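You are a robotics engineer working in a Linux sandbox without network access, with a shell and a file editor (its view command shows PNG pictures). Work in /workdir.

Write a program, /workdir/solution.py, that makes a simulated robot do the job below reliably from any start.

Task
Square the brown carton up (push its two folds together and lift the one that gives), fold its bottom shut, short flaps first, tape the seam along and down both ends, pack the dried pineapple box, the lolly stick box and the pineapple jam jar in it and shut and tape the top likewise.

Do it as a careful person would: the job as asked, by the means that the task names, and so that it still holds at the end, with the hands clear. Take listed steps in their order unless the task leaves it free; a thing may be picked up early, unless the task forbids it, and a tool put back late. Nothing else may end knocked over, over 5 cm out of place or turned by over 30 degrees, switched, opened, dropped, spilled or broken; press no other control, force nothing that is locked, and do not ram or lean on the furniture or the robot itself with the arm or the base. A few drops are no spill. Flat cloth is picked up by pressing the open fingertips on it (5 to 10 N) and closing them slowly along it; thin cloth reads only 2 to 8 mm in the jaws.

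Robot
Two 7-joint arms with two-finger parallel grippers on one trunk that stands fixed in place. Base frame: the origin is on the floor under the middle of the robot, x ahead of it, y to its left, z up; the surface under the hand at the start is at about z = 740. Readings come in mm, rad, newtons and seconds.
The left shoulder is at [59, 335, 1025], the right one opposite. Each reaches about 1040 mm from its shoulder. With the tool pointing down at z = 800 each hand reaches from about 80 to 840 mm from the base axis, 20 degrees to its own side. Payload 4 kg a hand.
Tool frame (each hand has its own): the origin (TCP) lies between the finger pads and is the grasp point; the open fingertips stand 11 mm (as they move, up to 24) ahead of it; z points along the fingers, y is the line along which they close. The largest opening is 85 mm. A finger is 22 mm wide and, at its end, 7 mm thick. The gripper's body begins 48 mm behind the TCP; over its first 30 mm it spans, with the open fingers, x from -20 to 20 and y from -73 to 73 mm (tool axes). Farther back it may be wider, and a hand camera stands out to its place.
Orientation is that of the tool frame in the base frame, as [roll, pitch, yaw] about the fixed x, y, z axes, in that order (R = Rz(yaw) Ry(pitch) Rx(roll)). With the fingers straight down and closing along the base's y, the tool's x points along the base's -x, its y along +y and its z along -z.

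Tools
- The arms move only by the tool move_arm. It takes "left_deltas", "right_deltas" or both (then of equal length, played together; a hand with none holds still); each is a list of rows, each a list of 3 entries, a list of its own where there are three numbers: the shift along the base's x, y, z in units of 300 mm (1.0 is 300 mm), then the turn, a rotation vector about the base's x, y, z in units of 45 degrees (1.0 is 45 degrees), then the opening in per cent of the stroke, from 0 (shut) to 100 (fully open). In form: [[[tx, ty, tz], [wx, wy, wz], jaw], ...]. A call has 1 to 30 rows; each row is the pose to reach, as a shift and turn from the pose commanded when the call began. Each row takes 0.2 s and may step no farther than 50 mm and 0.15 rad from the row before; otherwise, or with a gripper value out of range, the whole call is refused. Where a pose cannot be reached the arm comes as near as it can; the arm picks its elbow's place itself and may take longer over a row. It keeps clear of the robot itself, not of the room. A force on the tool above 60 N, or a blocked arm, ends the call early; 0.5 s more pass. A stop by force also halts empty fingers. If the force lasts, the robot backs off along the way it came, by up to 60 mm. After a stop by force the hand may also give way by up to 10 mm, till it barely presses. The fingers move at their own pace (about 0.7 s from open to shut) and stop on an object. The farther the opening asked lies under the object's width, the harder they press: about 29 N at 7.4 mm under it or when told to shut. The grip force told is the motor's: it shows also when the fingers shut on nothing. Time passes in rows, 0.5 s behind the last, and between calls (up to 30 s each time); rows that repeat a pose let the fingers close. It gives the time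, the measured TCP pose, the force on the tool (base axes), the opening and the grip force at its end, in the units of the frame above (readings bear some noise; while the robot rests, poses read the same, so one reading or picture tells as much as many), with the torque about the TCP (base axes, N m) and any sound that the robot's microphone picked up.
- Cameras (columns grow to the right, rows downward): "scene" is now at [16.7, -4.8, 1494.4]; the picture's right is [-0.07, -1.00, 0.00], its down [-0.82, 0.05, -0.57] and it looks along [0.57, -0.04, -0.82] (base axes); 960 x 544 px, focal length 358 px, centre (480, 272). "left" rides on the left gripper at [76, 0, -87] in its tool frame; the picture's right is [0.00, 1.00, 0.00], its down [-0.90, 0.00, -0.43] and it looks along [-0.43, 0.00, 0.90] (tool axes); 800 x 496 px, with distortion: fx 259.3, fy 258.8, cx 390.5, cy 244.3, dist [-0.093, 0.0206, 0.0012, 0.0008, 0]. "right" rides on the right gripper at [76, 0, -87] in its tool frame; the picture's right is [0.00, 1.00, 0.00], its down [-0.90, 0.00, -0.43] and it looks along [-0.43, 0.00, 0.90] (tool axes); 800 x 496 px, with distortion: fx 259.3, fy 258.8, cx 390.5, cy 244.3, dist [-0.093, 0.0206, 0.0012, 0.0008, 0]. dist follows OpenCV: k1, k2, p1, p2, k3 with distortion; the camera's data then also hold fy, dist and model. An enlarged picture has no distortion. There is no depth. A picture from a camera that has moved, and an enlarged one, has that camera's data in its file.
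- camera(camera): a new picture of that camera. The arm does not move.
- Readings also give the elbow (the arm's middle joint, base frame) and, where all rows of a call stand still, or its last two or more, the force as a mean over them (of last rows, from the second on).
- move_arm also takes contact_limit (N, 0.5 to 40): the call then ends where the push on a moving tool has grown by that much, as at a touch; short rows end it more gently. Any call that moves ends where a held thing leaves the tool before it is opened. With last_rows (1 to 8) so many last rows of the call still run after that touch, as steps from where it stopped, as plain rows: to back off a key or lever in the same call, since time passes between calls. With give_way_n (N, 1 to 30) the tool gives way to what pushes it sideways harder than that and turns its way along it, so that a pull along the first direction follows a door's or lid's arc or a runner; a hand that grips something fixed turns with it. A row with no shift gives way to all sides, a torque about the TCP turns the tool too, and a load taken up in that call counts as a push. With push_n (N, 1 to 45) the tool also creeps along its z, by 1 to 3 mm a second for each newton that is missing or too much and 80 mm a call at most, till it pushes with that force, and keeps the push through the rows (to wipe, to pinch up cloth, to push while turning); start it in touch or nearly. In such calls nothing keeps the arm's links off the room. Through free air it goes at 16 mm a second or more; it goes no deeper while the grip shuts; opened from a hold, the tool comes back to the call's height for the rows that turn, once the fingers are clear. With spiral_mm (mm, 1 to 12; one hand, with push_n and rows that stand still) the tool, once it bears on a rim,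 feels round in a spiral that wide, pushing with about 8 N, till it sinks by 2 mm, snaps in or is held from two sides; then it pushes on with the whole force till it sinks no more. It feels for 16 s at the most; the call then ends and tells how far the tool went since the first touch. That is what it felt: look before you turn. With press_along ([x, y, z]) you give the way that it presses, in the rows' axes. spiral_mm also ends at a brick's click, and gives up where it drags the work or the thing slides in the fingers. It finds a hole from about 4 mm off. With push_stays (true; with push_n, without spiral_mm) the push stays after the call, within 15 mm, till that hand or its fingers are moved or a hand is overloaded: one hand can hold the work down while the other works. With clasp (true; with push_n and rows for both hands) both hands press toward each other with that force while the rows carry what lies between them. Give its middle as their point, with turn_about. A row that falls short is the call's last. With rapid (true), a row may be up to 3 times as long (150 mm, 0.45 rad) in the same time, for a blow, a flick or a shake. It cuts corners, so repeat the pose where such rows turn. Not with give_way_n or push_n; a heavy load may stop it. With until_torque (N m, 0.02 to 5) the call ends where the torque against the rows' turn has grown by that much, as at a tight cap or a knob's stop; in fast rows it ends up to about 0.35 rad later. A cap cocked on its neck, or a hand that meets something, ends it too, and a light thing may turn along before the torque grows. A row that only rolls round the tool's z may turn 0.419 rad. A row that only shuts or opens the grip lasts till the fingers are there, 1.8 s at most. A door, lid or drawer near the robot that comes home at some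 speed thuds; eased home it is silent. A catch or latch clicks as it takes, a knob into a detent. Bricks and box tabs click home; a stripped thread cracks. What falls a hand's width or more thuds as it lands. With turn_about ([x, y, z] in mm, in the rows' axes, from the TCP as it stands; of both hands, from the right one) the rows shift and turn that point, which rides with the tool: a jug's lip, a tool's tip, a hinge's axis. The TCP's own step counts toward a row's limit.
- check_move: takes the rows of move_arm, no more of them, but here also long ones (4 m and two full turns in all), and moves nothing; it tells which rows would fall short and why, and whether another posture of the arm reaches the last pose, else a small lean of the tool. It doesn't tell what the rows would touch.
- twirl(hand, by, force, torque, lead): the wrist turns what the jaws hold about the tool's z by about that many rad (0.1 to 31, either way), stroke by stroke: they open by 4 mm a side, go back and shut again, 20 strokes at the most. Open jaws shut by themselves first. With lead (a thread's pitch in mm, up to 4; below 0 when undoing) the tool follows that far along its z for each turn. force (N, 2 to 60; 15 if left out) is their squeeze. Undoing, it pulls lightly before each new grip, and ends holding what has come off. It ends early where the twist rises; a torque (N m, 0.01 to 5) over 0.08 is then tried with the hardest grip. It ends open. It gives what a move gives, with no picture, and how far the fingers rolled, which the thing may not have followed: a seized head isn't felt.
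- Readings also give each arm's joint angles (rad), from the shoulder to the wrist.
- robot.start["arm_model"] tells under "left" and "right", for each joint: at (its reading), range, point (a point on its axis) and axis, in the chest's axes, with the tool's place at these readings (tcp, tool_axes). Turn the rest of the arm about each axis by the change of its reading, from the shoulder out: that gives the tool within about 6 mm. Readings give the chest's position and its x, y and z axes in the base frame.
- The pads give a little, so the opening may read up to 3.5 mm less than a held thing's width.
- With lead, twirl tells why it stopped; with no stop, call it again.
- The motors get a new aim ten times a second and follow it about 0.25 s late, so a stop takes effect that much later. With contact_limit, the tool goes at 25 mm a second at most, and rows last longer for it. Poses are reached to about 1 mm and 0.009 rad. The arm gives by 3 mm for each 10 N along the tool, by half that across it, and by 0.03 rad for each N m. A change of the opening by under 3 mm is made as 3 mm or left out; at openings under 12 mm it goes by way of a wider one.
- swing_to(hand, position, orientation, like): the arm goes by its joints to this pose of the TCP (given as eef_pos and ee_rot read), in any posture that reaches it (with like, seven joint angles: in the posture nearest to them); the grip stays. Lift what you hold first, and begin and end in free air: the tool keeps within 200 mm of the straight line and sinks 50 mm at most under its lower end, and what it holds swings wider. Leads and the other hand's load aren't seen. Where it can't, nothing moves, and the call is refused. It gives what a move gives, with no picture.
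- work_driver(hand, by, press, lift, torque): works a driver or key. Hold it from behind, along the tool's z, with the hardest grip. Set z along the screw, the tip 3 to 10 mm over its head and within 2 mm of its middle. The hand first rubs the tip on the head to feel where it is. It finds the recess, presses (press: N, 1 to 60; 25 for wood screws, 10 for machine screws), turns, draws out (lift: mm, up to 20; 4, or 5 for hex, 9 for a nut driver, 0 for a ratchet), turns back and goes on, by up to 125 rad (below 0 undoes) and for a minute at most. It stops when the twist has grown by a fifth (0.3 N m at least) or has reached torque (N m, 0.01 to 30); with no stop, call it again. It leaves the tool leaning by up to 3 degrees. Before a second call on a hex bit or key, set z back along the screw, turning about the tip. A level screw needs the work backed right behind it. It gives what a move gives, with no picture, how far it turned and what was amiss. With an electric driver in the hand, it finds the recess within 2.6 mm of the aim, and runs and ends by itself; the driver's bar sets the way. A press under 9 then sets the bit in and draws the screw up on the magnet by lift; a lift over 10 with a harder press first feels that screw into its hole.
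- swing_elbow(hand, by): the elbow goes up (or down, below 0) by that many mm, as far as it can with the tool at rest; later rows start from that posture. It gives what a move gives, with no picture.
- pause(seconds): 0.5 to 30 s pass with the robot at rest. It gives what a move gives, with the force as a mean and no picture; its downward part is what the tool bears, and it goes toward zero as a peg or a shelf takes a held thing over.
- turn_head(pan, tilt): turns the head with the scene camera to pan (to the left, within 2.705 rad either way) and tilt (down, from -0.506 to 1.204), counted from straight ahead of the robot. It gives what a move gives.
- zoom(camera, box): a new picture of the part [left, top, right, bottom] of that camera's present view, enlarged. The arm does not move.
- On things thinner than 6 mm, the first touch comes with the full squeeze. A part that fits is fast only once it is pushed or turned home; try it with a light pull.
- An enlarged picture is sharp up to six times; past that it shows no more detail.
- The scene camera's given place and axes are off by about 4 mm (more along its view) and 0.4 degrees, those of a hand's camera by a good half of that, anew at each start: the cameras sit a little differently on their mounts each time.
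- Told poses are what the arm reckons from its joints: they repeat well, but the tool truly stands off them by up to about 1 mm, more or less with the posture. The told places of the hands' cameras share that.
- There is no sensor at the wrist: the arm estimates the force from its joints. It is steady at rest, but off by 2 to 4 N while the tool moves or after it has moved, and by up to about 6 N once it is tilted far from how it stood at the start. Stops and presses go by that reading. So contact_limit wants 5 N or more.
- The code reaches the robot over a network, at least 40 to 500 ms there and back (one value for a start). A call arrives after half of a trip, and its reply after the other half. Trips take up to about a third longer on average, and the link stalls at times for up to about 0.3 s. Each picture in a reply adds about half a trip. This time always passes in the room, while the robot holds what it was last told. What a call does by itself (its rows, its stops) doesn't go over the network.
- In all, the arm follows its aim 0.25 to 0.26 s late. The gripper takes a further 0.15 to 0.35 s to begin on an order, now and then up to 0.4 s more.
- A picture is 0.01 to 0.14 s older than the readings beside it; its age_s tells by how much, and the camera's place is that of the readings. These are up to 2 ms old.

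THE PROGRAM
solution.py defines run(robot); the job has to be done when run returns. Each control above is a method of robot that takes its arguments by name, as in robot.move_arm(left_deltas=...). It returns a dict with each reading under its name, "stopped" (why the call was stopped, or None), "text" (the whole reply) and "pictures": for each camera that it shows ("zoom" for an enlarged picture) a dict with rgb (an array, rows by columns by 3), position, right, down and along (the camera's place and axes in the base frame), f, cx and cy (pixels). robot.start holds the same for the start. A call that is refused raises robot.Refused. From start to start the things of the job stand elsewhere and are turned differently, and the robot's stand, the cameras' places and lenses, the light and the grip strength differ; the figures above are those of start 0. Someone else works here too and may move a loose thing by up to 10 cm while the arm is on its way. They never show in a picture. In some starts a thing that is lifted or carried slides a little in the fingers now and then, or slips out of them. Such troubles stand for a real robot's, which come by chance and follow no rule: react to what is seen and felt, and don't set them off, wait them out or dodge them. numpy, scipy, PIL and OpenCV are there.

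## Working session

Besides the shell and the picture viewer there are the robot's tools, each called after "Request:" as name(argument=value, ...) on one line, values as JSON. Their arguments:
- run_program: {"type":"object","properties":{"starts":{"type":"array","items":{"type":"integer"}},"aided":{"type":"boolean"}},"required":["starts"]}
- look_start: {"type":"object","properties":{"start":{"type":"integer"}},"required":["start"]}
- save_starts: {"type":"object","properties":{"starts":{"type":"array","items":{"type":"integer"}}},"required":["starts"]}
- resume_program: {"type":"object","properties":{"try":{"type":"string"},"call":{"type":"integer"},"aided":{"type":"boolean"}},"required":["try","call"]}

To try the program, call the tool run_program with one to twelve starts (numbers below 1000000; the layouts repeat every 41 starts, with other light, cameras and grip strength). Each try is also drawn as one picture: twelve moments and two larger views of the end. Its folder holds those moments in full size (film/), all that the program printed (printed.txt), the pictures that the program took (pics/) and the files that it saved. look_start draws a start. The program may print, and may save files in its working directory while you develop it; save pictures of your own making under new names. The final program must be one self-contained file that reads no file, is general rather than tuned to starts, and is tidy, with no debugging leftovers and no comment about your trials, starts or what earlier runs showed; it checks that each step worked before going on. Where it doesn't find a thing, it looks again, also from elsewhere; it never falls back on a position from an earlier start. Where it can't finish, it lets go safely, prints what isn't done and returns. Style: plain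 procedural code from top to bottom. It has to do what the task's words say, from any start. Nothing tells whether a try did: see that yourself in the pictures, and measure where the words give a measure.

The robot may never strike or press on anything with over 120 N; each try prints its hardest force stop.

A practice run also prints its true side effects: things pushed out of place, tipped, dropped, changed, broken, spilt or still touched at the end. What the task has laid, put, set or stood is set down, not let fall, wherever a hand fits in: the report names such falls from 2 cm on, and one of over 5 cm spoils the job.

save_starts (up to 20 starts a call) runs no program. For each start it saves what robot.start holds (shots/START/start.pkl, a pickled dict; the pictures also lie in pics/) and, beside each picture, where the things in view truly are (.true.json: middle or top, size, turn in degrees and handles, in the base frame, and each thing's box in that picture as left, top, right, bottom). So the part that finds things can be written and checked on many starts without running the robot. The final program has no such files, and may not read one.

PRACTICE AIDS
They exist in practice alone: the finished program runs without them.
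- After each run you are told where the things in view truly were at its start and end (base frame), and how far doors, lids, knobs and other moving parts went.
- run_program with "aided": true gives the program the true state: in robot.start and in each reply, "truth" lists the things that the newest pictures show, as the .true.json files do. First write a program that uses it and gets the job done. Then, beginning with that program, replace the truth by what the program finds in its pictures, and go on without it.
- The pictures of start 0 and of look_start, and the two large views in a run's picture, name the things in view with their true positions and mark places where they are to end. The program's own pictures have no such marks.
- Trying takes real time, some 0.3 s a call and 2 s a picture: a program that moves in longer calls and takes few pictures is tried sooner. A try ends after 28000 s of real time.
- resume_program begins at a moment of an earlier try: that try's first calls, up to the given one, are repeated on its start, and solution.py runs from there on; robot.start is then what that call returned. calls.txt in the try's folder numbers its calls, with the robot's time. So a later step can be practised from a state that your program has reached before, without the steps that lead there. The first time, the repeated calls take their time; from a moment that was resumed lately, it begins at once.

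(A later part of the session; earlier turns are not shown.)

```bash
cd /workdir && cat src/b_see.py
```

```text
# ---------------------------------------------------------------- pictures

def project(picture, points):
    view = (np.asarray(points, float) - picture['position']) @ picture['axes']
    return picture['centre'] + picture['f'] * view[..., :2] / np.maximum(view[..., 2:], 10)


def sample(picture, points):
    """The pixels at those of the points that are in the picture."""
    spots = project(picture, points).reshape(-1, 2).round().astype(int)
    spots = spots[((spots >= 0) & (spots < picture['pixels'].shape[1::-1])).all(1)]
    return picture['pixels'][spots[:, 1], spots[:, 0]]


def develop(raw, camera):
    """Straighten a picture, balance its colours on the grey table, and turn them to hue, saturation and value."""
    f, centre, rgb = raw['f'], np.array([raw['cx'], raw['cy']]), np.asarray(raw['rgb'])
    if 'dist' in raw:
        lens = np.array([[f, 0, centre[0]], [0, raw['fy'], centre[1]], [0, 0, 1]])
        f, centre = 2 * f, 2 * centre
        straight = np.array([[f, 0, centre[0]], [0, f, centre[1]], [0, 0, 1]])
        size = 2 * rgb.shape[1], 2 * rgb.shape[0]
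        maps = cv2.initUndistortRectifyMap(lens, np.array(raw['dist'], float), None, straight, size, cv2.CV_32FC1)
        rgb = cv2.remap(rgb, *maps, cv2.INTER_LINEAR)
    rgb = cv2.GaussianBlur(rgb.astype(np.float32) / 255, (0, 0), 1)
    axes = np.column_stack([raw['right'], raw['down'], raw['along']])
    shift, rotation = state['mounts'][camera]
    picture = dict(position=raw['position'] + axes @ shift, axes=rotation @ axes, f=f, centre=centre, pixels=rgb)
    grey = sample(picture, np.mgrid[300:750:10, -750:400:10, TABLE:TABLE + 1].T)
    grey = grey[(grey.max(1) < .97) & (grey.min(1) > np.maximum(.25, .7 * grey.max(1)))]
    if len(grey) > 30:
        rgb /= np.median(grey / grey.mean(1, keepdims=True), axis=0)
    picture['pixels'] = cv2.cvtColor(rgb, cv2.COLOR_RGB2HSV)
    return picture


def photo(camera):
    return develop(state['robot'].camera(camera=camera)['pictures'][camera], camera)


def zoom_on(spot, reach):
    """An enlarged picture from the head of what lies within `reach` to the left and right of a spot."""
    view = state['view']
    size = np.array(view['pixels'].shape[1::-1])
    distance = (spot - view['position']) @ view['axes'][:, 2]
    half = size * min(view['f'] * reach / distance / size[0], .5)
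    middle = np.clip(project(view, spot), half, size - half)
    box = np.r_[middle - half, middle + half].round().astype(int).tolist()
    return develop(state['robot'].zoom(camera='scene', box=box)['pictures']['zoom'], 'scene')


def photo_from_above(hand, spot, height):
    """Bring a hand's camera to a height over a spot, and take a picture."""
    pose = level(spot - AHEAD * 45, height - 87), frame(-UP, AHEAD), 85
    approach(**{hand: [(level(pose[0], max(pose[0][2], aim(hand)[0][2])),) + pose[1:], pose]})
    return photo(hand)


def likeness(picture, colour):
    """A map that is 1 on a colour, -1 on the table and the tray, and -0.4 on what may hide the colour."""
    hue, saturation, value = cv2.split(picture['pixels'])

    def share(name):
        middle, width, least = COLOURS[name]
        return (np.abs(wrap(hue - middle)) < width) * (value > .06) * np.clip((saturation - least) / .12 + .5, 0, 1)

    other = -.4 - .6 * np.maximum((saturation < .25) * (value > .22), share('teal'))
    return (other + share(colour) * (1 - other)).astype(np.float32)


def overlap(picture, maps, parts):
    """The likeness summed within the outlines of convex parts, listed from back to front, and their area."""
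    outlines = [cv2.convexHull(project(picture, points).astype(np.float32))[:, 0] for points, _ in parts]
    corners, size = np.vstack(outlines), picture['pixels'].shape[1::-1]
    low, high = np.clip([corners.min(0) - 1, corners.max(0) + 2], 0, size).astype(int)
    if (high <= low).any():
        return 0, 0
    canvas = np.zeros((high - low)[::-1], np.uint8)
    for k, outline in enumerate(outlines):
        cv2.fillConvexPoly(canvas, ((outline - low) * 16).round().astype(np.int32), k + 1, shift=4)
    total = area = 0
    for k, (_, colour) in enumerate(parts):
        if colour:
            mask = (canvas == k + 1).view(np.uint8)
            count = cv2.countNonZero(mask)
            total += count * cv2.mean(maps[colour][low[1]:high[1], low[0]:high[0]], mask)[0]
            area += count
    return total, area


def fit(picture, shape, guess, spans, steps):
    """Search round a guess for the figures with which a shape lies best on its colours.

    Gives the figures and the mean likeness within the shape, or -1 if much of it is out of view.
    """
    maps = {colour: likeness(picture, colour) for _, colour in shape(*guess) if colour}

    def misfit(figures):
        return -overlap(picture, maps, shape(*figures))[0]

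    ranges = [middle + step * np.arange(-(span // step), span // step + 1)
              for middle, span, step in zip(guess, spans, steps)]
    best = np.array(min(itertools.product(*ranges), key=misfit), float)
    for scale in (.6, -.25, .1):
        simplex = best + np.vstack([np.zeros(len(best)), np.diag(steps) * scale])
        best = minimize(misfit, best, method='Nelder-Mead',
                        options=dict(initial_simplex=simplex, xatol=.1, fatol=np.inf)).x
    total, area = overlap(picture, maps, shape(*best))
    points = np.vstack([points for points, _ in shape(*best)])
    return best, total / area if area and len(sample(picture, points)) > .6 * len(points) else -1


# ---------------------------------------------------------------- the shapes of things

def block(*limits):
    return np.array(list(itertools.product(*limits)), float)


def drum(x, y, radius, heights):
    return np.array([[x + radius * cos(a), y + radius * sin(a), z] for a in range(0, 360, 15) for z in heights])


def bevelled(x, y, z):
    return np.vstack([block(*([x, y, z] + np.outer(1 - .7 * row, [3.6, -3.6]))) for row in np.eye(3)])


def placed(parts, position, axes):
    return [(position + points @ axes.T, colour) for points, colour in parts]


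def standing(parts, height=TABLE):
    """The shape of a thing on the table, as a function of its x, y and yaw."""
    return lambda x, y, yaw=0: placed(parts, np.array([x, y, height]), turn(UP, yaw))


def tube(x, y, yaw, angle=2):
    """The carton with all flaps open, lying on a long wall with its short walls raised by an angle."""
    rise, out = 160 * np.array([cos(angle), sin(angle)]), CARD * np.array([-sin(angle), cos(angle)])
    left, right = np.array([[-108 - rise[0] / 2, CARD], [108 - rise[0] / 2, CARD]])
    long = [left - [0, CARD], right - [0, CARD], left + rise + [0, CARD], right + rise + [0, CARD]]
    short = [left + out, left + rise + out, right - out, right + rise - out]
    points = [[a, side * end, z] for walls, end in ((long, 128), (short, 124)) for a, z in walls for side in (-1, 1)]
    return standing([(np.array(points), 'card')])(x, y, yaw)


def height_at(roll, shut):
    """The height of the carton's middle when it is rolled about its length and touches the table."""
    ends = [HALF_HIGH if shut > end else LONG_HINGE[1] + FLAP - 1 for end in (0, 1)]
    return TABLE + HALF_WIDE * abs(cos(roll)) + max(ends[1] * sin(roll), -ends[0] * sin(roll))


def carton_shape(roll, shut, flaps):
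    """The squared carton, rolled about its length, with so many ends shut and the last one's flaps at an angle."""
    points = []
    for end, side in enumerate((-1, 1)):
        angle = 0 if shut <= end else flaps if shut == end + 1 else 90
        across, along = LONG_HINGE[0] - 80 * sin(angle), LONG_HINGE[1] + 80 * cos(angle)
        points += [block((-108, 108), (-83, 83), [side * 49]), block((-108, 108), (-across, across), [side * along]),
                   block((-113, 113), (-78, 78), [side * (45 if angle else 124)])]
    return standing([(np.vstack(points) @ turn(AHEAD, -90 - roll).T, 'card')], height_at(roll, shut))


def good_shape(name, floor=TABLE + 4):
    length, width, height = SIZES[name]
    if name == JAR:
        return standing([(drum(0, 0, 21.5, [height]), 'gold')], floor)
    points = block((-length / 2, length / 2), (-width / 2, width / 2), (0, height))
    return standing([(points, 'orange' if name == PINEAPPLE else 'blue')], floor)


def hang_of(angle, u, w):
    """Where the right hand's TCP is on the gun, and the hand's axes in the gun's, when it hangs at an angle."""
    return np.array([u, GUN_GRIP[1], w]), frame([sin(angle), 0, -cos(angle)], np.array([cos(angle), 0, sin(angle)]))


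HANDLE, ROLL, HUB = bevelled((-153, -22), (-27, -5), (-19, 19)), drum(38, 9, 53.5, (-24, 24.5)), drum(38, 9, 36, [25])
LYING_GUN = standing([(HANDLE, 'red'), (ROLL, None), (HUB, 'red')], TABLE + GUN_HEIGHT)
HELD_GUN = [(ROLL, 'orange'), (HUB, 'red'), (HANDLE, 'red')]
TRAY = standing([(block((-88, 88), (-128, 128), (0, 11)), 'teal')])


# ---------------------------------------------------------------- finding things

def seek(name, shape, steps, least, reach, hand, yaw_span=90):
    """Find a thing where it was last, else anywhere on the table, else from a free hand above the table.

    Gives its figures: x, y and, with more steps, its yaw and opening angle. `least` is the likeness it needs.
    """
    count, last = len(steps), state['seen'].get(name)

    def anywhere(picture):
        return fit(picture, shape, [480, -150, -90, 45][:count], (240, 640, yaw_span, 45), steps)

    for view in ['last'] * (last is not None) + ['head'] + [hand] * (hand not in state['held']):
        if view == hand:
            spot = (480, -300 * HANDS[hand]) if last is None else np.clip(last[:2], (350, -700), (600, 400))
            picture = photo_from_above(hand, level(spot, 0), 1190)
            figures, quality = anywhere(picture)
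            rest(hand)
        else:
            guess = last[:count] if view == 'last' else anywhere(photo('scene'))[0]
            picture = zoom_on(level(guess, TABLE + 60), reach)
            figures, quality = fit(picture, shape, guess, np.multiply(steps, (2, 2, 1, 1)[:count]), steps)
        if quality > least:
            state['seen'][name], state['picture'] = figures, picture
            return figures
    raise Hitch(f'the {name} is not to be found')


def find_tray_edge():
    _, y, yaw = seek('tray', TRAY, (40, 40, 30), 0, 420, 'left')
    return y - 90 * abs(sin(yaw)) - 130 * abs(cos(yaw))


def spot_gun():
    figures = seek('tape gun', LYING_GUN, (25, 25, 20), .6, 400, 'right', 180)
    return level(figures, TABLE + GUN_HEIGHT), wrap(figures[2])


def spot_good(name):
    figures = seek(name, good_shape(name), SEARCH[name][0], .15, 300, 'left')
    return level(figures, TABLE + 4 + SIZES[name][2] / 2), 90 if name == JAR else -45 + wrap(figures[2] + 45, 180)


def look_closer(hand, shape, centre, yaw, steps, least):
    """The middle and yaw of a thing below a hand, moved or not; the given ones where glare hides its colour."""
    figures, quality = fit(photo(hand), shape, [*centre[:2], yaw][:len(steps)], (120, 120, 40), steps)
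    return (level(figures, centre[2]), [*figures, yaw][2]) if quality > least else (centre, yaw)


def measure_hang():
    """See how the gun hangs in the right hand, and give the angle."""
    position, axes = measured('right')

    def shape(*figures):
        offset, rotation = hang_of(*figures)
        return placed(HELD_GUN, position - axes @ rotation.T @ offset, axes @ rotation.T)

    figures, quality = fit(photo('right'), shape, (85, -122, 0), (48, 24, 10), (6, 12, 10))
    if quality < .45:
        raise Hitch('the gun does not hang in the fingers')
    state['held']['right'] = hang_of(*figures)
    return figures[0]


def carton_model():
    """The carton's shape as it should be by now, and the steps of the search for it."""
    carton = state['carton']
    if carton['roll'] == 0:
        return tube, (40, 40, 20, 20) if carton['angle'] > 10 else (40, 40, 15)
    return carton_shape(carton['roll'], carton['shut'], carton['flaps']), (30, 30, 15)


def find_carton():
    """Look at the carton, and note its middle, its yaw and, while it is being squared, the angle of its walls."""
    carton = state['carton']
    figures = seek('carton', *carton_model(), .65, 450, 'left')
    middle = -45 if carton['roll'] in (90, 270) else -90
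    figures[2] = middle + wrap(figures[2] - middle, 180)
    carton.update(centre=level(figures, height_at(carton['roll'], carton['shut'])), yaw=figures[2],
                  angle=[*figures, carton['angle']][3])
    return carton


def expect_carton(centre, yaw, **changes):
    state['carton'].update(changes)
    state['seen']['carton'] = np.array([centre[0], centre[1], yaw, state['carton']['angle']])


def check_unmoved():
    """With the hands on their way to the carton, make sure that it still is where it was seen."""
    shape, steps = carton_model()
    before = state['seen']['carton']
    figures, quality = fit(zoom_on(level(before, TABLE + 60), 450), lambda x, y, yaw: shape(x, y, yaw, *before[3:]),
                           before[:3], (90, 90, 15), (30, 30, 15))
    if quality > .5 and np.linalg.norm((figures - before[:3]) * [1, 1, 1.5]) > 11:
        raise Hitch('the carton has been moved')


def tint(picture, along, across, heights):
    """The median hue, saturation and value of a patch of the carton, given in its axes from its middle."""
    carton = state['carton']
    pixels = sample(picture, carton['centre'] + block(along, across, heights) @ turn(UP, carton['yaw']).T)
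    return np.median(pixels, axis=0) if len(pixels) else np.zeros(3)


def lit(across, height):
    """Whether a strip along the top of the carton last seen is bright, as card is that faces up."""
    along = range(-80, 81, 5)
    wall = tint(state['picture'], along, [-HALF_WIDE], np.arange(755, 825, 5) - state['carton']['centre'][2])
    return tint(state['picture'], along, [across], [height])[2] > 1.4 * wall[2]


def taped(picture, along, heights):
    """Whether a patch of the carton is more saturated on both sides of the seam's line than farther out."""
    card = tint(picture, along, (-52, -46, -40, 40, 46, 52), heights)[1]
    return all(tint(picture, along, side * np.arange(6, 18, 3), heights)[1] > card + .06 for side in (-1, 1))


def seam_taped(pictures, spots, height=HALF_HIGH):
    return all(any(taped(picture, spot + np.arange(-8, 9, 4), [height]) for picture in pictures) for spot in spots)


def calibrate_hand(hand, picture):
    """Find how a hand's camera sits on its mount, from the outlines of the open fingertips."""
    position, axes = measured(hand)
    brightness = np.sqrt(cv2.GaussianBlur(picture['pixels'][..., 2], (0, 0), 1))
    shifts = np.mgrid[-8:8.1:.5, -8:8.1:.5, -8:8.1:1].reshape(3, -1).T
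    outline = np.array([[9.8, 48, 9.5], [9.8, 42.5, 9.5], [-12, 42.5, 9.5], [-12, 42.5, -2]])
    contrast = 0
    for side in (-1, 1):
        corners = position + outline * [1, side, 1] @ axes.T
        for start, end in zip(corners, corners[1:]):
            across = unit(project(picture, end) - project(picture, start))[::-1] * [-2 * side, 2 * side]
            spots = project(picture, np.linspace(start, end, 10)[1:-1] - (shifts @ picture['axes'].T)[:, None])
            outer, inner = (cv2.remap(brightness, (spots + k * across).astype(np.float32), None, cv2.INTER_LINEAR)
                            for k in (1, -1))
            contrast += np.sqrt(np.maximum(outer - inner, 0)).mean(1)
    shift = shifts[contrast.argmax()]
    state['mounts'][hand] = state['mounts'][hand][0] + shift, np.eye(3)
    picture['position'] += picture['axes'] @ shift


def calibrate():
    """Set the hands' cameras right by their fingertips, and the head's by what they see of the flat carton."""
    guess = state['seen']['carton'][:3]
    approach(**{hand: (level(guess, TABLE + 215) + RIGHT * side * 125, frame(-UP, AHEAD), 85)
                for hand, side in HANDS.items()})
    pictures = [photo(hand) for hand in HANDS]
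    for hand, picture in zip(HANDS, pictures):
        calibrate_hand(hand, picture)
    pictures.append(zoom_on(level(guess, TABLE), 450))
    left, right, head = (level(fit(picture, tube, guess, (0, 0, 0), (20, 20, 8))[0], TABLE) for picture in pictures)
    if np.linalg.norm(left - right) > 10 or np.linalg.norm(head - level(guess, TABLE)) > 8:
        raise Hitch('the cameras disagree about the flat carton')
    told, true = (unit(spot - pictures[2]['position']) for spot in (head, (left + right) / 2))
    state['mounts']['scene'] = np.zeros(3), cv2.Rodrigues(np.cross(told, true))[0] @ state['mounts']['scene'][1]
    return (left + right) / 2
```

```bash
cd /workdir && head -c 29000 src/c_job.py
```

```text
# ---------------------------------------------------------------- the tape gun

def gun_grip(centre, yaw, opening):
    """The pose in which the right hand takes the lying gun by its handle."""
    return centre + turn(UP, yaw) @ GUN_GRIP, frame(-UP, heading(yaw)), opening


def seize_gun():
    """Shut the right hand on the handle of the gun where it lies."""
    centre, yaw = spot_gun()
    for _ in range(3):
        approach(right=shifted(gun_grip(centre, yaw, 60), heading(yaw) * 45 + UP * 150))
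        before, (centre, yaw) = centre, look_closer('right', LYING_GUN, centre, yaw, (20, 20, 13), .6)
        if np.linalg.norm(centre - before) < 20:
            break
    pose = gun_grip(centre, yaw, 60)
    move(right=shifted(pose, UP * 55), step=25)
    if move(right=pose, step=8, touch=12) and aim('right')[0][2] > pose[0][2] + 5:
        raise Hitch('the fingers met the gun on their way down')
    if not 18 < grip('right', 0) < 28:
        raise Hitch("the gun's handle is not between the fingers")
    if not state['gun taken']:
        state.update({'gun home': (centre, yaw), 'gun taken': True})


def slide_gun(centre, yaw):
    """Slide the seized gun over the table, round the outside of the carton."""
    goal = gun_grip(centre, yaw, 0)
    goal = level(goal[0], aim('right')[0][2]), goal[1], 0
    outside = min(goal[0][1], aim('right')[0][1])
    way = [shifted(pose, RIGHT * (pose[0][1] - outside)) for pose in (aim('right'), goal)]
    move(right=way + [goal], step=15, twist=3, holding=True)
    state['seen']['tape gun'] = np.array([centre[0], centre[1], yaw])


def leave_gun():
    grip('right', 60)
    state['held'].pop('right', None)
    move(right=shifted(aim('right'), UP * 200))


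def clear_gun_away():
    """Slide the gun to its parking place if it lies where the carton is to be squared."""
    if spot_gun()[0][1] > state['park'][1] + 15:
        seize_gun()
        slide_gun(state['park'], 0)
        leave_gun()
        rest('right')


def put_gun_back():
    centre, yaw = state['gun home']
    for _ in range(3):
        now, now_yaw = spot_gun()
        if np.linalg.norm(now - centre) < 25 and abs(wrap(now_yaw - yaw)) < 12:
            return
        seize_gun()
        slide_gun(centre, yaw)
        leave_gun()
        rest('right')
    raise Hitch('the gun is not back in its place')


def lift_gun():
    """Take up the gun and let it swing nose down in an eased grip, the hand leaning back from it."""
    seize_gun()
    slide_gun(state['park'], 0)
    start, axes, _ = aim('right')
    width, strength = reading('right', 'opening'), reading('right', 'grip_force')
    force, tilt = 13, 34
    eased = width - FULL_SQUEEZE * force / strength
    grip('right', eased)
    state['held']['right'] = hang_of(GUN_HANG, -125, -8)
    nose = level(state['park'] + AHEAD * GUN_NOSE, TABLE)
    arc = [(nose + turn(RIGHT, -a) @ (start - nose), axes, eased) for a in range(10, 61, 10)]
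    high = level(arc[-1][0], 1060)
    move(right=arc + [(high, axes, eased)], step=15, holding=True)
    for _ in range(4):
        move(right=(high, turn(RIGHT, tilt) @ axes, eased), twist=3, holding=True)
        grip('right', 0)
        hang = measure_hang()
        if hang > GUN_HANG - 5:
            return
        if hang < 85:
            force -= 2
        tilt += min(GUN_HANG - hang, 12)
        eased = width - FULL_SQUEEZE * force / strength
        grip('right', eased)
    grip('right', 0)
    raise Hitch('the gun does not swing down in the fingers')


def gun_pose(spot, axes, point=ROLLER):
    """The right hand's pose that brings a point of the held gun to a spot."""
    offset, rotation = state['held']['right']
    return spot + axes @ (offset - point), axes @ rotation, 0


def roller_at(spot, ex, slope):
    """The pose for taping along ex, with the gun standing at a slope to that direction."""
    u, w = -ex * cos(slope) - UP * sin(slope), np.cross(UP, ex)
    return gun_pose(spot, np.column_stack([u, np.cross(w, u), w]))


def lay_gun():
    """Set the gun's nose on its parking place and lower the handle."""
    nose = np.array([GUN_NOSE, 0, -GUN_HEIGHT])
    spot = level(state['park'] + AHEAD * GUN_NOSE, TABLE)
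    steep = gun_pose(spot, turn(RIGHT, -68), nose)
    move(right=[shifted(steep, UP * 130), shifted(steep, UP * 15)], step=25, twist=5, holding=True)
    tilt = math.degrees(math.asin(steep[1][0, 2]))
    arc = [(gun_pose(spot, turn(RIGHT, -a), nose)[0], frame(leaning(-AHEAD, tilt * max(a - 8, 0) / 60), AHEAD), 0)
           for a in (60, 50, 40, 30, 20, 8)]
    move(right=arc, step=12, twist=3)
    move(right=(level(arc[-1][0], TABLE + GUN_HEIGHT + 2), arc[-1][1], 0), step=2, touch=7)
    leave_gun()


# ---------------------------------------------------------------- squaring and turning the carton

def align_flat():
    """Drag the flat carton with two fingertips until it lies straight before the robot."""
    goal = level(state['station'] + RIGHT * 47 + AHEAD * 10, TABLE)
    for _ in range(4):
        carton = find_carton()
        centre, yaw = level(carton['centre'], TABLE), carton['yaw']
        if np.linalg.norm(centre - goal) < 15 and abs(yaw + 90) < 5:
            return
        ex = heading(yaw)
        poses = {hand: tips_at(centre + ex * side * 120 + UP * 4.5, -UP, np.cross(UP, ex), 0, -UP)
                 for hand, side in HANDS.items()}
        approach(**{hand: [shifted(pose, UP * 150), shifted(pose, UP * 25)] for hand, pose in poses.items()})
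        move(step=5, **poses)
        turns = np.linspace(0, -90 - yaw, 5)
        move(step=10, twist=2, **{hand: [carried(pose, centre, goal, turn(UP, a)) for a in turns]
                                  for hand, pose in poses.items()})
        expect_carton(goal, -90)
        move(step=25, **{hand: shifted(aim(hand), UP * 150) for hand in HANDS})
        rest(*HANDS)
    raise Hitch('the flat carton does not stay where it is dragged')


def fold_poses(fold, ex, angle, squeeze=None):
    """Both hands' poses while the carton opens to an angle, from flat with its left fold at `fold`.

    The left finger pushes the fold that stays on the table. The right hand's outer finger
    pushes the other fold and lifts it; at the end its inner finger presses on the top.
    """
    if squeeze is None:
        squeeze = np.interp(angle, [12, 20, 30, 40, 50, 60, 90], [16, 12, 6, 3, 2, 1, 1])
    fold = fold + ex * 115 * (1 - max(cos(angle), 0))
    lean = np.interp(angle, [68, 90], [0, 40])
    height = 1.2 + 22 * sin(lean)
    face = (height * cos(angle) - CARD) / sin(angle) if angle > 60 else -CARD * sin(angle)
    left = tips_at(fold + ex * (face + squeeze) + UP * height, leaning(-ex, lean), -ex, 0, ex)

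    opening = np.interp(angle, [45, 80], [85, 45])
    lean = np.interp(angle, [12, 40, 68, 80, 110, 135], [9, 14, 28, 33, 33, 16])
    depth = np.interp(angle, [12, 40, 80, 100, 110], [1.5, 8, 15, 17, 21.5])
    wall, normal = ex * cos(angle) + UP * sin(angle), ex * sin(angle) - UP * cos(angle)
    corner = fold + ex * 220 + UP * CARD + wall * 160
    half = (ex * cos(lean) - UP * sin(lean)) * opening / 2
    if angle < 20:
        spot = corner - UP * depth - ex * squeeze - half
    elif angle < 70:
        bulge = CARD * sin(angle) - (depth - CARD * cos(angle)) * sin(lean) / cos(lean)
        spot = corner - UP * depth + ex * (bulge - squeeze) - half
    elif angle <= 110:
        spot = corner + normal * CARD - wall * depth - ex * squeeze - half
    else:
        spot = corner + UP * 3 - ex * 30 + half
    return left, tips_at(spot, leaning(ex, lean), -np.cross(UP, ex), opening, UP * 0)


def square_up():
    """Push the two folds together, lift the one that gives, and bend it past square."""
    carton = find_carton()
    if carton['angle'] > 65:
        return
    if carton['angle'] <= 10:
        align_flat()
        carton.update(centre=calibrate(), angle=2)
        state['seen']['carton'][:2] = carton['centre'][:2]
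    start, ex = carton['angle'], heading(carton['yaw'])
    fold = level(carton['centre'], TABLE) - ex * (225 - 35 * cos(start))

    def open_through(angles, step):
        poses = [fold_poses(fold, ex, max(angle, start)) for angle in angles]
        move([pair[0] for pair in poses], [pair[1] for pair in poses], step)

    left, right = fold_poses(fold, ex, start, squeeze=-9)
    half_way = shifted((right[0], frame(-UP, ex), 85), UP * 220)
    approach(left=[shifted(left, UP * 220), shifted(left, UP * 100), shifted(left, UP * 15)],
             right=[half_way, shifted(right, UP * 100), shifted(right, UP * 15)])
    check_unmoved()
    if move(left, right, step=4, touch=12):
        raise Hitch('a finger came down on the carton')
    expect_carton(fold + ex * 220, carton['yaw'], angle=80)
    open_through([2, 4, 8, 12], 3)
    open_through([16, 20, 25, 30, 35, 40], 6)
    open_through([50, 60, 68, 72, 76, 80, 85, 90, 95, 100, 105, 110], 9)
    left = shifted(aim('left'), -ex * 20 + UP * 10)
    away = shifted(left, UP * 90 - left[1][:, 2] * 130)
    move(left=[left, away, shifted(away, UP * 100)], step=25)
    bends = [fold_poses(fold, ex, angle)[1] for angle in np.linspace(110, 131, 6)]
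    move(right=bends, step=10)
    wait(3)
    free = fold_poses(fold, ex, 105)[1]
    move(right=bends[::-1] + [free, shifted(free, UP * 20 + ex * 15), shifted(free, UP * 50 + ex * 40)], step=10)
    move(right=[shifted(free, UP * 150 + ex * 80), (free[0] + UP * 190 + ex * 120, frame(-UP, ex), 60)])
    rest(*HANDS)
    if find_carton()['angle'] < 65:
        raise Hitch('the carton has not stayed square')


def clasp_poses(centre, axis, reaches, inward, leans, cameras):
    """Both hands' open fingertips on two opposite walls; the cameras stand out to one side."""
    return {hand: tips_at(centre + axis * side * reach, inward * cos(lean) - axis * side * sin(lean),
                          axis * cameras, 60, -axis * side)
            for (hand, side), reach, lean in zip(HANDS.items(), reaches, leans)}


def tip_over(roll):
    """Clasp the carton by its short walls and give it a quarter turn about its length, to `roll`."""
    carton = find_carton()
    if carton['roll'] == roll:
        return
    centre, ex, skew = carton['centre'], heading(carton['yaw']), 160 * cos(carton['angle'])
    hold = centre - np.cross(UP, ex) * (18 if roll == 270 else 0)
    goal = state['station'] + RIGHT * (30 if roll == 180 else 0)

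    def clasp(*reach):
        return clasp_poses(hold, ex, HALF_LONG + np.array(reach), turn(ex, 46) @ -UP, (32, 52), -1)

    near = clasp(18, 22 + skew * .7)
    approach(**{hand: [shifted(pose, UP * 130), shifted(pose, UP * 50)] for hand, pose in near.items()})
    check_unmoved()
    if move(step=10, touch=12, **near):
        raise Hitch('a hand came down on the carton')
    move(step=8, **clasp(-3, skew * .6))
    poses = clasp(-6, -6)
    move(step=4, **poses)
    way = []
    for share, clear in [(0, 12)] + [(t, 14) for t in np.linspace(.1, 1, 10)] + [(1, -1)]:
        height = height_at(roll - 90 + 90 * share, carton['shut']) + clear
        way.append((level(centre + (goal - centre) * share, height),
                    turn(UP, (-90 - carton['yaw']) * share) @ turn(ex, -90 * share)))
    move(step=12, twist=4, **{hand: [carried(pose, centre, *stage) for stage in way] for hand, pose in poses.items()})
    angle = carton['angle']
    expect_carton(goal, -90, roll=roll, angle=90)
    move(step=8, **{hand: shifted(aim(hand), RIGHT * side * 22 + UP * 5) for hand, side in HANDS.items()})
    move(**{hand: shifted(aim(hand), RIGHT * side * 30 + UP * 140) for hand, side in HANDS.items()})
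    rest(*HANDS)
    find_carton()
    if seam_taped([state['picture']], (-55, 55), HALF_WIDE) if roll == 180 else lit(35, LONG_HINGE[1] + FLAP):
        expect_carton(goal, -90, roll=roll - 90, angle=angle)
        raise Hitch('the carton did not turn over')


def swivel(yaw):
    """Clasp the carton from the left and right, and turn it on the table to this yaw at the station."""
    carton = find_carton()
    centre = carton['centre']
    bearing = -90 + wrap(carton['yaw'] + 90, 90)
    lengthwise = abs(wrap(carton['yaw'] - bearing, 180)) < 45
    reach, angle = HALF_LONG if lengthwise else HALF_WIDE, (yaw - carton['yaw'] + 45) % 180 - 45

    def clasp(gap):
        return clasp_poses(centre + UP * 12, heading(bearing), [reach + gap] * 2, -UP, (22, 22), 1)

    approach(**{hand: [shifted(pose, UP * 170), shifted(pose, UP * 60)] for hand, pose in clasp(25).items()})
    check_unmoved()
    if move(step=10, touch=12, **clasp(18)):
        raise Hitch('a hand came down on the carton')
    move(step=5, **clasp(-6))
    goal = level(state['station'], centre[2])
    way = [(centre + (goal - centre) * t, turn(UP, angle * t)) for t in np.linspace(0, 1, 10)]
    move(step=12, twist=4, **{hand: [carried(pose, centre, *stage) for stage in way]
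                              for hand, pose in clasp(-6).items()})
    expect_carton(goal, carton['yaw'] + angle)
    move(step=10, **{hand: carried(pose, centre, *way[-1]) for hand, pose in clasp(18).items()})
    move(**{hand: shifted(aim(hand), UP * 120) for hand in HANDS})
    rest(*HANDS)


def straight_carton():
    """Look at the carton, and bring it back to the station if it has come to stand elsewhere."""
    for _ in range(3):
        carton = find_carton()
        if np.linalg.norm((carton['centre'] - state['station'])[:2]) < 25 and abs(carton['yaw'] + 90) < 8:
            ex = heading(carton['yaw'])
            return carton['centre'], ex, np.cross(UP, ex)
        if state['held']:
            break
        swivel(-90)
    raise Hitch('the carton does not stay at its station')


# ---------------------------------------------------------------- shutting and taping

def on_flap(centre, out, hinge, angle, reach, gap=0):
    """A spot on the outer face of a flap that is folded in by an angle, and the way into that face."""
    along, normal = UP * cos(angle) - out * sin(angle), out * cos(angle) + UP * sin(angle)
    return centre + out * hinge[0] + UP * hinge[1] + along * reach + normal * (CARD / 2 + gap), -normal


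def shut_flaps(end):
    """Fold the short flaps in and hold them, then fold the near and the far long flap over them."""
    carton = state['carton']
    centre, ex, ey = straight_carton()

    def short_face(side, angle, gap=0):
        spot, push = on_flap(centre - ey * 6, ex * side, SHORT_HINGE, angle, np.interp(angle, [0, 90], [60, 44]), gap)
        return tips_at(spot, leaning(ex * side, 42 if side < 0 else 30), ex * side, 0, push)

    def both_shorts(angle, gap=0):
        spot, _ = on_flap(centre + ey * 53, ex, SHORT_HINGE, angle, np.interp(angle, [0, 90], [58, 69.5]), gap)
        return tips_at(spot - ex * 42.5, -UP, ey, 85, -UP)

    def long_edge(side, angle, sink):
        spot, _ = on_flap(centre + ex * side * 60, ey * side, LONG_HINGE, angle, FLAP, -CARD / 2 * cos(angle))
        return tips_at(spot - UP * sink, leaning(ex * side, 38), ey, 0, -UP)

    def edge_press(side, last):
        return [long_edge(side, a, np.interp(a, [40, 60], [7, 5])) for a in (0, 5, 10, 20, 30, 40, 50, 60, 70, 80, last)]

    def near_face(angle, gap=0):
        spot, push = on_flap(centre - ex * 60, -ey, LONG_HINGE, angle, 60, gap)
        return tips_at(spot, -UP + (ex + ey) * .4, ey, 0, push)

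    approach(**{hand: shifted(short_face(side, 0, 25), UP * 90) for hand, side in HANDS.items()})
    check_unmoved()
    move(step=20, **{hand: short_face(side, 0, 15) for hand, side in HANDS.items()})
    move(step=8, **{hand: [short_face(side, a) for a in np.linspace(0, 96, 9)] for hand, side in HANDS.items()})
    move(right=[short_face(1, a, 4) for a in (75, 55, 35)] + [shifted(short_face(1, 35, 4), UP * 70)], step=15)
    move(right=[shifted(both_shorts(30, 6), UP * 70), both_shorts(30, 6)], step=15)
    move(right=[both_shorts(a) for a in range(40, 91, 10)] + [both_shorts(90, -6)], step=8)

    move(left=[shifted(short_face(-1, 90), UP * 40 - ex * 30), shifted(short_face(-1, 90), UP * 130 - ex * 70),
               shifted(long_edge(-1, 0, -60), -ex * 20), long_edge(-1, 0, -12)], step=30)
    carton.update(shut=end, flaps=52)
    move(left=edge_press(-1, 86), step=6)
    move(left=[long_edge(-1, 80, -10), long_edge(-1, 55, -15), long_edge(-1, 35, -20), near_face(30, 15)], step=15)
    move(left=[near_face(a) for a in range(40, 91, 10)] + [near_face(90, -7)], step=8)

    move(right=[shifted(aim('right'), UP * 135), long_edge(1, 0, -50), long_edge(1, 0, -12)], step=30)
    move(right=edge_press(1, 90), step=6)
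    wait(10)
    move([near_face(a, 5) for a in (80, 60, 40)] + [shifted(near_face(40, 5), UP * 120)],
         [long_edge(1, a, -8) for a in (85, 65, 45)] + [long_edge(1, 45, -120)], step=15)
    rest(*HANDS)
    find_carton()
    verify(lit(-46, 76) and lit(46, 76), 'the long flaps are not folded in')


def press_on(pose, direction, travel, depth):
    """Feel along a direction from a pose until the roller touches, and press; gives the shift made.

    A stop slackens both arms, so the left hand's hold is renewed.
    """
    before, hold, rips = reading('right', 'wrist_force'), aim('left'), state['rips']
    goal = shifted(pose, direction * travel)
    while move(right=goal, step=1.5, touch=5, holding=True):
        found = (measured('right')[0] - pose[0]) @ direction
        move(hold, shifted(pose, direction * (found + depth)), step=4, holding=True)
        if (before - reading('right', 'wrist_force')) @ direction > (3.5 if state['rips'] > rips else 9):
            return direction * (found + depth)
    raise Hitch('the roller found no card')


def tape_half():
    """Tape from left of the middle along the seam and down the right wall, the left hand holding."""
    straight_carton()
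    lift_gun()
    centre, ex, _ = straight_carton()
    top = centre + UP * HALF_HIGH
    hold = tips_at(top - ex * 85, leaning(-ex, 60), -ex, 85, -UP)
    approach(left=[shifted(hold, UP * 150), shifted(hold, UP * 70)])
    check_unmoved()
    move(left=shifted(hold, -UP * 16), step=8)

    def roller(along, height, slope):
        return roller_at(top + ex * along + UP * height, ex, slope)

    move(right=roller(280, 45, 80), step=25, twist=5, holding=True)
    if not -10 < measure_hang() - GUN_HANG < 15:
        raise Hitch('the gun has turned in the fingers')
    move(right=[roller(20, 40, 78), roller(-25, 24, 78)], step=25, holding=True)
    down = press_on(roller(-25, 24, 78), -UP, 26, 4)
    move(right=[shifted(roller(a, 24, slope), down) for a, slope in ((20, 80), (60, 82), (114, 82))],
         step=6, holding=True)
    state['carton']['flaps'] = 90
    move(right=[roller(124, 22, 82), roller(140, 18, 55), roller(142, 5, 28), roller(142, -9, 2)],
         step=18, twist=4, holding=True)
    inward = press_on(roller(142, -9, 2), -ex, 32, 4)
    move(right=shifted(roller(142, -56, 2), inward), step=4, holding=True)
    move(right=[roller(150, -54, 4), roller(215, -30, 40), roller(280, 45, 80)], step=18, twist=4, holding=True)
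    move(left=shifted(hold, UP * 150), step=20)
    rest('left')
    lay_gun()
    side = photo_from_above('right', centre + ex * 245, top[2] + 200)
    rest('right')
    find_carton()
    verify(seam_taped([side, state['picture']], (-18, 18, 55, 90)), 'the seam is not taped')
    verify(all(taped(side, [HALF_LONG], height + np.arange(-4, 5, 2)) for height in (36, 20, 2)),
           'the tape does not run down the end')


def spin():
    """Turn the carton end for end; the last time, it also makes way for the gun's own place."""
    swivel(0)
    if state['carton']['shut'] == 2:
        state['station'][1] = max(state['station'][1], state['gun home'][0][1] + 235)
    swivel(90)
    find_carton()
    if not seam_taped([state['picture']], [-70]) and seam_taped([state['picture']], [70]):
        raise Hitch('the carton has not turned round')


# ---------------------------------------------------------------- packing

def good_grip(name, centre, yaw):
    """The pose in which the left hand takes one of the goods, leaning so that it fits into the carton later."""
    _, width, height = SIZES[name]
    lean, offset, depth = (20, 0, 34) if name == JAR else (-10, 35, 22)
    camera = heading(yaw)
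    pose = tips_at(centre + camera * offset + UP * (height / 2 - depth), leaning(camera, lean), camera, width, UP * 0)
    return opened(pose, width + 16)


def pack(name):
    """Take one of the goods from where it is and set it down in the carton.

    The boxes go lengthwise in the left end, one on the other, and the jar in the right end.
    """
    _, width, height = SIZES[name]
    along, floor = {PINEAPPLE: (-38, 0), LOLLY: (-37, SIZES[PINEAPPLE][2]), JAR: (61, 0)}[name]
    straight_carton()
    centre, yaw = spot_good(name)
    for _ in range(3):
        pose = good_grip(name, centre, yaw)
        approach(left=[shifted(pose, UP * 200), shifted(pose, UP * 130)])
        before, (centre, yaw) = centre, look_closer('left', good_shape(name), centre, yaw, *SEARCH[name])
        if np.linalg.norm(centre - before) < 15:
            break
    pose = good_grip(name, centre, yaw)
    move(left=shifted(pose, UP * 55), step=25)
    if move(left=pose, step=8, touch=10) and aim('left')[0][2] > pose[0][2] + 6:
        raise Hitch(f'the fingers met the {name} on their way down')
    if abs(grip('left', width - 4) - width) > 4 or reading('left', 'grip_force') < 4:
        raise Hitch(f'the {name} is not between the fingers')
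    pose = state['held']['left'] = aim('left')
    clear = TABLE + 2 * HALF_HIGH + FLAP + 22 + height / 2
    move(left=carried(pose, centre, level(centre, clear), np.eye(3)), step=20, holding=True)
    middle, ex, _ = straight_carton()
    rotation = turn(UP, wrap(yaw_of(-ex if name == JAR else ex) - yaw))
    spot = level(middle + ex * along, TABLE + 2 * CARD + 1 + floor + height / 2)
    approach(left=carried(pose, centre, level(spot, clear), rotation), step=25, holding=True)
    check_unmoved()
    if move(left=carried(pose, centre, spot + UP * 20, rotation), step=5, touch=8, holding=True):
        raise Hitch(f'the {name} does not go in')
    move(left=carried(pose, centre, spot - UP * 8, rotation), step=1.5, touch=6, holding=True)
    grip('left', width + 10)
    del state['held']['left']
    move(left=shifted(aim('left'), UP * 190), step=20)
    photo('left')
    rest('left')


# ---------------------------------------------------------------- the job

def survey():
    """Clear the view, and choose the places for the carton and the gun from where the tray is."""
    rest(*HANDS)
    state['reply'] = state['robot'].turn_head(pan=-.2, tilt=1.)
    state['view'] = photo('scene')
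    side = np.clip(find_tray_edge() - 188, -256, -200)
    state['station'] = np.array([430, side, TABLE])
    state['gun home'] = spot_gun()
    state['park'] = np.array([450, min(side - 400, state['gun home'][0][1]), TABLE + GUN_HEIGHT])


def let_go():
    """After a hitch, put back what is held, and take the hands up and aside."""
    for hand in HANDS:
        take_stock(hand)
    held = state['held']
    if 'left' in held:
        if reading('left', 'grip_force') > 4:
            above = shifted(held['left'], UP * 220)
            move(left=[(level(aim('left')[0], above[0][2]),) + aim('left')[1:], above,
                       shifted(held['left'], UP * 20)], step=20)
            move(left=shifted(held['left'], -UP * 5), step=1.5, touch=6)
        grip('left', held.pop('left')[2] + 16)
    move(left=(level(aim('left')[0], max(aim('left')[0][2], 1060)),) + aim('left')[1:], step=20)
    rest('left')
    if 'right' in held and grip('right', 0) > 15:
        move(right=shifted(aim('right'), UP * 50 + RIGHT * 40), step=15, holding=True)
        move(right=roller_at(level(state['park'], 1000) + AHEAD * 20, RIGHT, 80), step=25, twist=5, holding=True)
        measure_hang()
        lay_gun()
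    held.pop('right', None)
    if reading('right', 'opening') > 15:
        grip('right', max(aim('right')[2], 60))
    move(right=(level(aim('right')[0], max(aim('right')[0][2], 1060)),) + aim('right')[1:], step=20)
    rest('right')


def carry_out(task, step, *arguments):
    """Do a step, anew after a hitch, and tell whether it got done."""
    for state['attempt'] in range(5):
        try:
            step(*arguments)
            return True
        except (Hitch, state['robot'].Refused) as hitch:
            print(f'While trying to {task}: {hitch}')
        for _ in range(3):
            try:
                let_go()
                break
            except (Hitch, state['robot'].Refused) as hitch:
                print(f'While letting go: {hitch}')
    return False


def seal(end, name):
    return [(f'fold the {name} shut', shut_flaps, end), (f'tape the {name} to one end', tape_half),
            ('turn the carton end for end', spin), (f'tape the {name} to the other end', tape_half)]


STEPS = ([('look over the table', survey), ('slide the gun aside', clear_gun_away),
          ('square the carton up', square_up), ('stand it bottom up', tip_over, 90)] + seal(1, 'bottom')
         + [('lay it on its side', tip_over, 180), ('stand it upright', tip_over, 270)]
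         + [(f'pack the {name}', pack, name) for name in (PINEAPPLE, LOLLY, JAR)] + seal(2, 'top')
         + [('put the gun back', put_gun_back)])


def begin(robot):
    state.update({'robot': robot, 'reply': robot.start, 'arm_model': robot.start['arm_model'], 'rips': 0,
                  'mounts': {camera: (np.zeros(3), np.eye(3)) for camera in ('scene', 'left', 'right')},
                  'seen': {}, 'held': {}, 'gun taken': False, 'carton': dict(angle=2, roll=0, shut=0, flaps=0)})
    state['aim'] = {hand: measured(hand) + (min(85., float(reading(hand, 'opening'))),) for hand in HANDS}


def run(robot):
    begin(robot)
    for k, step in enumerate(STEPS):
        if not carry_out(*step):
            print('Not done:', '; '.join(task for task, *_ in STEPS[k:]))
            return
    print('The carton is packed and taped.')
```

```bash
cd /workdir && tail -c +29001 src/c_job.py; cat dev/build.py dev/tap.py dev/cmp.py dev/lg.sh dev/q.sh
```

```text
"build.py MODE FIRST LAST [TRY]: MODE aid = truth, see = vision + log, final"
import os,sys,glob,pickle,py_compile
mode=sys.argv[1]; R=lambda p:open('/workdir/'+p).read()
s=R('src/a_base.py')+(R('src/b_see.py') if mode!='aid' else '')+R('src/c_job.py')
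if mode!='final':
    first,last=int(sys.argv[2]),int(sys.argv[3]); saved=''
    if len(sys.argv)>4:
        t=sys.argv[4].split('_')+['*']; d=glob.glob(f'/workdir/runs/{int(t[0]):03d}_start{t[1]}')[0]; b=open(f'{d}/state{first}.pkl','rb').read(); saved=b.hex(); print('resume',d.split('/')[-1],'call',pickle.loads(b)['n'])
    s+=R('dev/tap.py')+(R('dev/aid.py') if mode=='aid' else R('dev/cmp.py'))+f'\nFIRST,LAST={first},{last}\nSAVED="{saved}"\n'
if os.environ.get('X'): s+=R(os.environ['X'])
open('/workdir/solution.py','w').write(s); py_compile.compile('/workdir/solution.py',doraise=True)


# ================= development shim (never in the final program)
import pickle, json, sys, traceback
np.set_printoptions(precision=1, suppress=True, linewidth=250)
DEV = dict(T={}, n=0, log=open('log.txt', 'w'), fresh=[])
def say(*a): print(*a); print(*a, file=DEV['log'])
def note(*a): print(*a, file=DEV['log']); DEV['log'].flush()
def true_box():
    T = DEV['T']; f = T['brown carton']; F = np.array(f['centre'], float); b = T.get('brown carton back wall')
    ex = heading(f['yaw']); phi = 180 - b['now']; a = np.array(b['axis']); B = np.array(b['centre'], float)
    return (F + B) / 2, f['yaw'], phi, a
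def status():
    T = DEV['T']; o = []
    if 'brown carton back wall' in T:
        c, yaw, phi, a = true_box(); o.append(f"C{c} y{yaw:.0f} t{T['brown carton']['tilt']} p{phi:.0f}")
    for n, t in sorted(T.items()):
        if 'flap' in n and abs(t['now']) > 2.5: o.append(''.join(x[0] for x in n.split()[2:4]) + f"{t['now']:.0f}")
    return ' '.join(o)
class Tap:
    def __init__(s, r): s.r = r; s.start = r.start; s.Refused = r.Refused; s.keep(r.start)
    def keep(s, r):
        DEV['T'].update({t['name']: t for t in r.get('truth', [])}); DEV['fresh'] = [t['name'] for t in r.get('truth', [])]
    def __getattr__(s, name):
        def call(**k):
            where = [f'{f.name}:{f.lineno}' for f in traceback.extract_stack()[:-1] if f.filename.endswith('solution.py') and f.name not in ('move', 'run', 'approach', 'grip', 'photo', 'zoom_on', 'carry_out', 'photo_from_above', 'logged')][-2:]
            DEV['n'] += 1
            try: r = getattr(s.r, name)(**k)
            except s.Refused as e: note(DEV['n'], name, *where, 'REFUSED', e); raise
            s.keep(r)
            if name in ('camera', 'zoom'):
                json.dump(dict(truth=r.get('truth'), all=DEV['T'], where=where, carton={k: np.array(v).tolist() for k, v in state.get('carton', {}).items()}, reply={k: v for k, v in state['reply'].items() if k not in ('pictures', 'truth', 'text', 'arm_model')}), open(f"t{DEV['n']:03d}.json", 'w'))
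                return r
            extra = [l[:170] for l in r['text'].split('\n') if not l.startswith(('clock', 'left_', 'right_', 'chest', 'head', 'left joints', 'right joints', 'stops so'))]
            hs = [h for h in HANDS if h + '_deltas' in k or k.get('hand') == h]
            note(DEV['n'], f"t{r['clock']:.0f}", name[:5], where[-1], status(), *[f"|{h[0]} {np.round(r[h + '_eef_pos']).astype(int)} F{np.round(r[h + '_wrist_force']).astype(int)} o{r[h + '_opening']:.1f}/{r[h + '_grip_force']:.0f} q{np.array(r[h + '_joint angles'])}".replace('  ', ' ').replace('[ ', '[') for h in hs], *extra)
            return r
        return call
def dev_begin(robot):
    tap = Tap(robot)
    if SAVED:
        saved = pickle.loads(bytes.fromhex(SAVED)); DEV['T'] = {**saved.pop('T'), **DEV['T']}; DEV['n'] = saved.pop('n'); state.update(saved); state['robot'] = tap
    else: begin(tap)
def dev_save(k):
    d={a: b for a, b in state.items() if a not in ('robot', 'picture')}
    if 'view' in d: d['view']={**d['view'], 'pixels': np.zeros(d['view']['pixels'].shape[:2] + (0,))}
    pickle.dump({**d, 'reply': {a: b for a, b in state['reply'].items() if a != 'pictures'}, 'T': DEV['T'], 'n': DEV['n']}, open(f'state{k}.pkl', 'wb'))
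_print = print
def print(*a, **k):
    _print(*a, **k)
    if not k: note('!!', DEV['n'], *a)
def say(*a): print(*a)
def run(robot):
    dev_begin(robot)
    for k, step in list(enumerate(STEPS))[FIRST:LAST + 1]:
        dev_save(k); note(f"== {k} {step[0]} call {DEV['n']} t{state['reply']['clock']:.0f}", status())
        if not carry_out(*step): say('GAVE UP', k, DEV['n'], status()); state['robot'].camera(camera='scene'); return
    dev_save(k + 1); say('== end', DEV['n'], state['reply']['clock'], status())


# ================= logging of what vision finds (development only)
def truth_of(who, f):
    T = DEV['T']
    try:
        if 'hang' in who:
            g = T['red tape gun']; p, R = measured('right'); c = np.array(g['centre']); d = unit(c - np.array(g['handles'][0])); w = unit(np.cross(d, -R[:, 1])); u = turn(w, -10.) @ d
            return np.array([math.degrees(math.atan2(u @ R[:, 2], u @ R[:, 0])), u @ (p - c), w @ (p - c)])
        if 'gun' in who: g = T['red tape gun']; t = [*g['centre'][:2], g['yaw']]
        elif 'tray' in who: g = T['teal goods tray']; t = [*g['centre'][:2], g['yaw']]
        elif 'good' in who or 'pack' in who and 'carton' not in who and 'unmoved' not in who: g = min((T[n] for n in SIZES), key=lambda g: np.linalg.norm(g['centre'][:2] - f[:2])); t = [*g['centre'][:2], g['yaw']]
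        else: c, y, a, _ = true_box(); t = [*c[:2], y, a]
        t = np.array(t[:len(f)], float); t[2:3] = f[2:3] + wrap(t[2:3] - f[2:3], 180); return t
    except KeyError: return None
def _fit(*a, _f=fit):
    f, q = _f(*a); who = ' '.join([x.name for x in traceback.extract_stack()[:-1] if x.filename.endswith('solution.py') and x.name not in ('run', 'carry_out', 'seek', '<genexpr>', 'straight_carton', 'logged')][-2:]); t = truth_of(who, f)
    note(DEV['n'], 'FIT', who, f, f'q{q:.2f}', '' if t is None else f'err{f - t}'); return f, q
fit = _fit
def watch(f):
    def logged(*a):
        r = f(*a); note(DEV['n'], 'SEE', f.__name__, r); return r
    return logged
def lit(across, height, _f=lit):
    along = range(-80, 81, 5); w = tint(state['picture'], along, [-HALF_WIDE], np.arange(755, 825, 5) - state['carton']['centre'][2])
    note(DEV['n'], 'SEE lit', across, height, round(float(tint(state['picture'], along, [across], [height])[2] / w[2]), 2)); return _f(across, height)
def taped(picture, along, heights, _f=taped):
    card = tint(picture, along, (-52, -46, -40, 40, 46, 52), heights)[1]
    note(DEV['n'], 'SEE taped', int(np.mean(along)), int(np.mean(heights)), [round(float(tint(picture, along, s * np.arange(6, 18, 3), heights)[1] - card), 2) for s in (-1, 1)]); return _f(picture, along, heights)
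#!/bin/bash
# lg.sh TRY[_START] FROM TO [q]
t=${1%%_*}; s=${1#*_}; [ "$s" = "$1" ] && s='*'
f=$(ls -d /workdir/runs/$(printf %03d $((10#$t)))_start$s | head -1)/log.txt
awk -v a=$2 -v b=$3 '($1+0>=a && $1+0<=b){p=1} ($1+0>b){p=0} p' $f | { if [ "$4" = q ]; then cat; else sed -E 's/ q\[[^]]*\]//g'; fi; } | sed -E 's/\[ +/[/g; s/  +/ /g; s/\. / /g' | cut -c1-${W:-230}
#!/bin/bash
# compact log
/workdir/dev/lg.sh $1 $2 $3 | sed -E 's/ t90 p(88|89|90|91|92)//; s/ lb90 rb90//; s/move_ //; s/o22.1//; s/stopped in row/stop/; s/\((right|left) hand\): the force on the tool changed by as much.*/touch/' | grep -v "zoom\|camera\|rest:\|take_post\|^gun" | grep -E "${4:-.}" | cut -c1-${W:-170}
```

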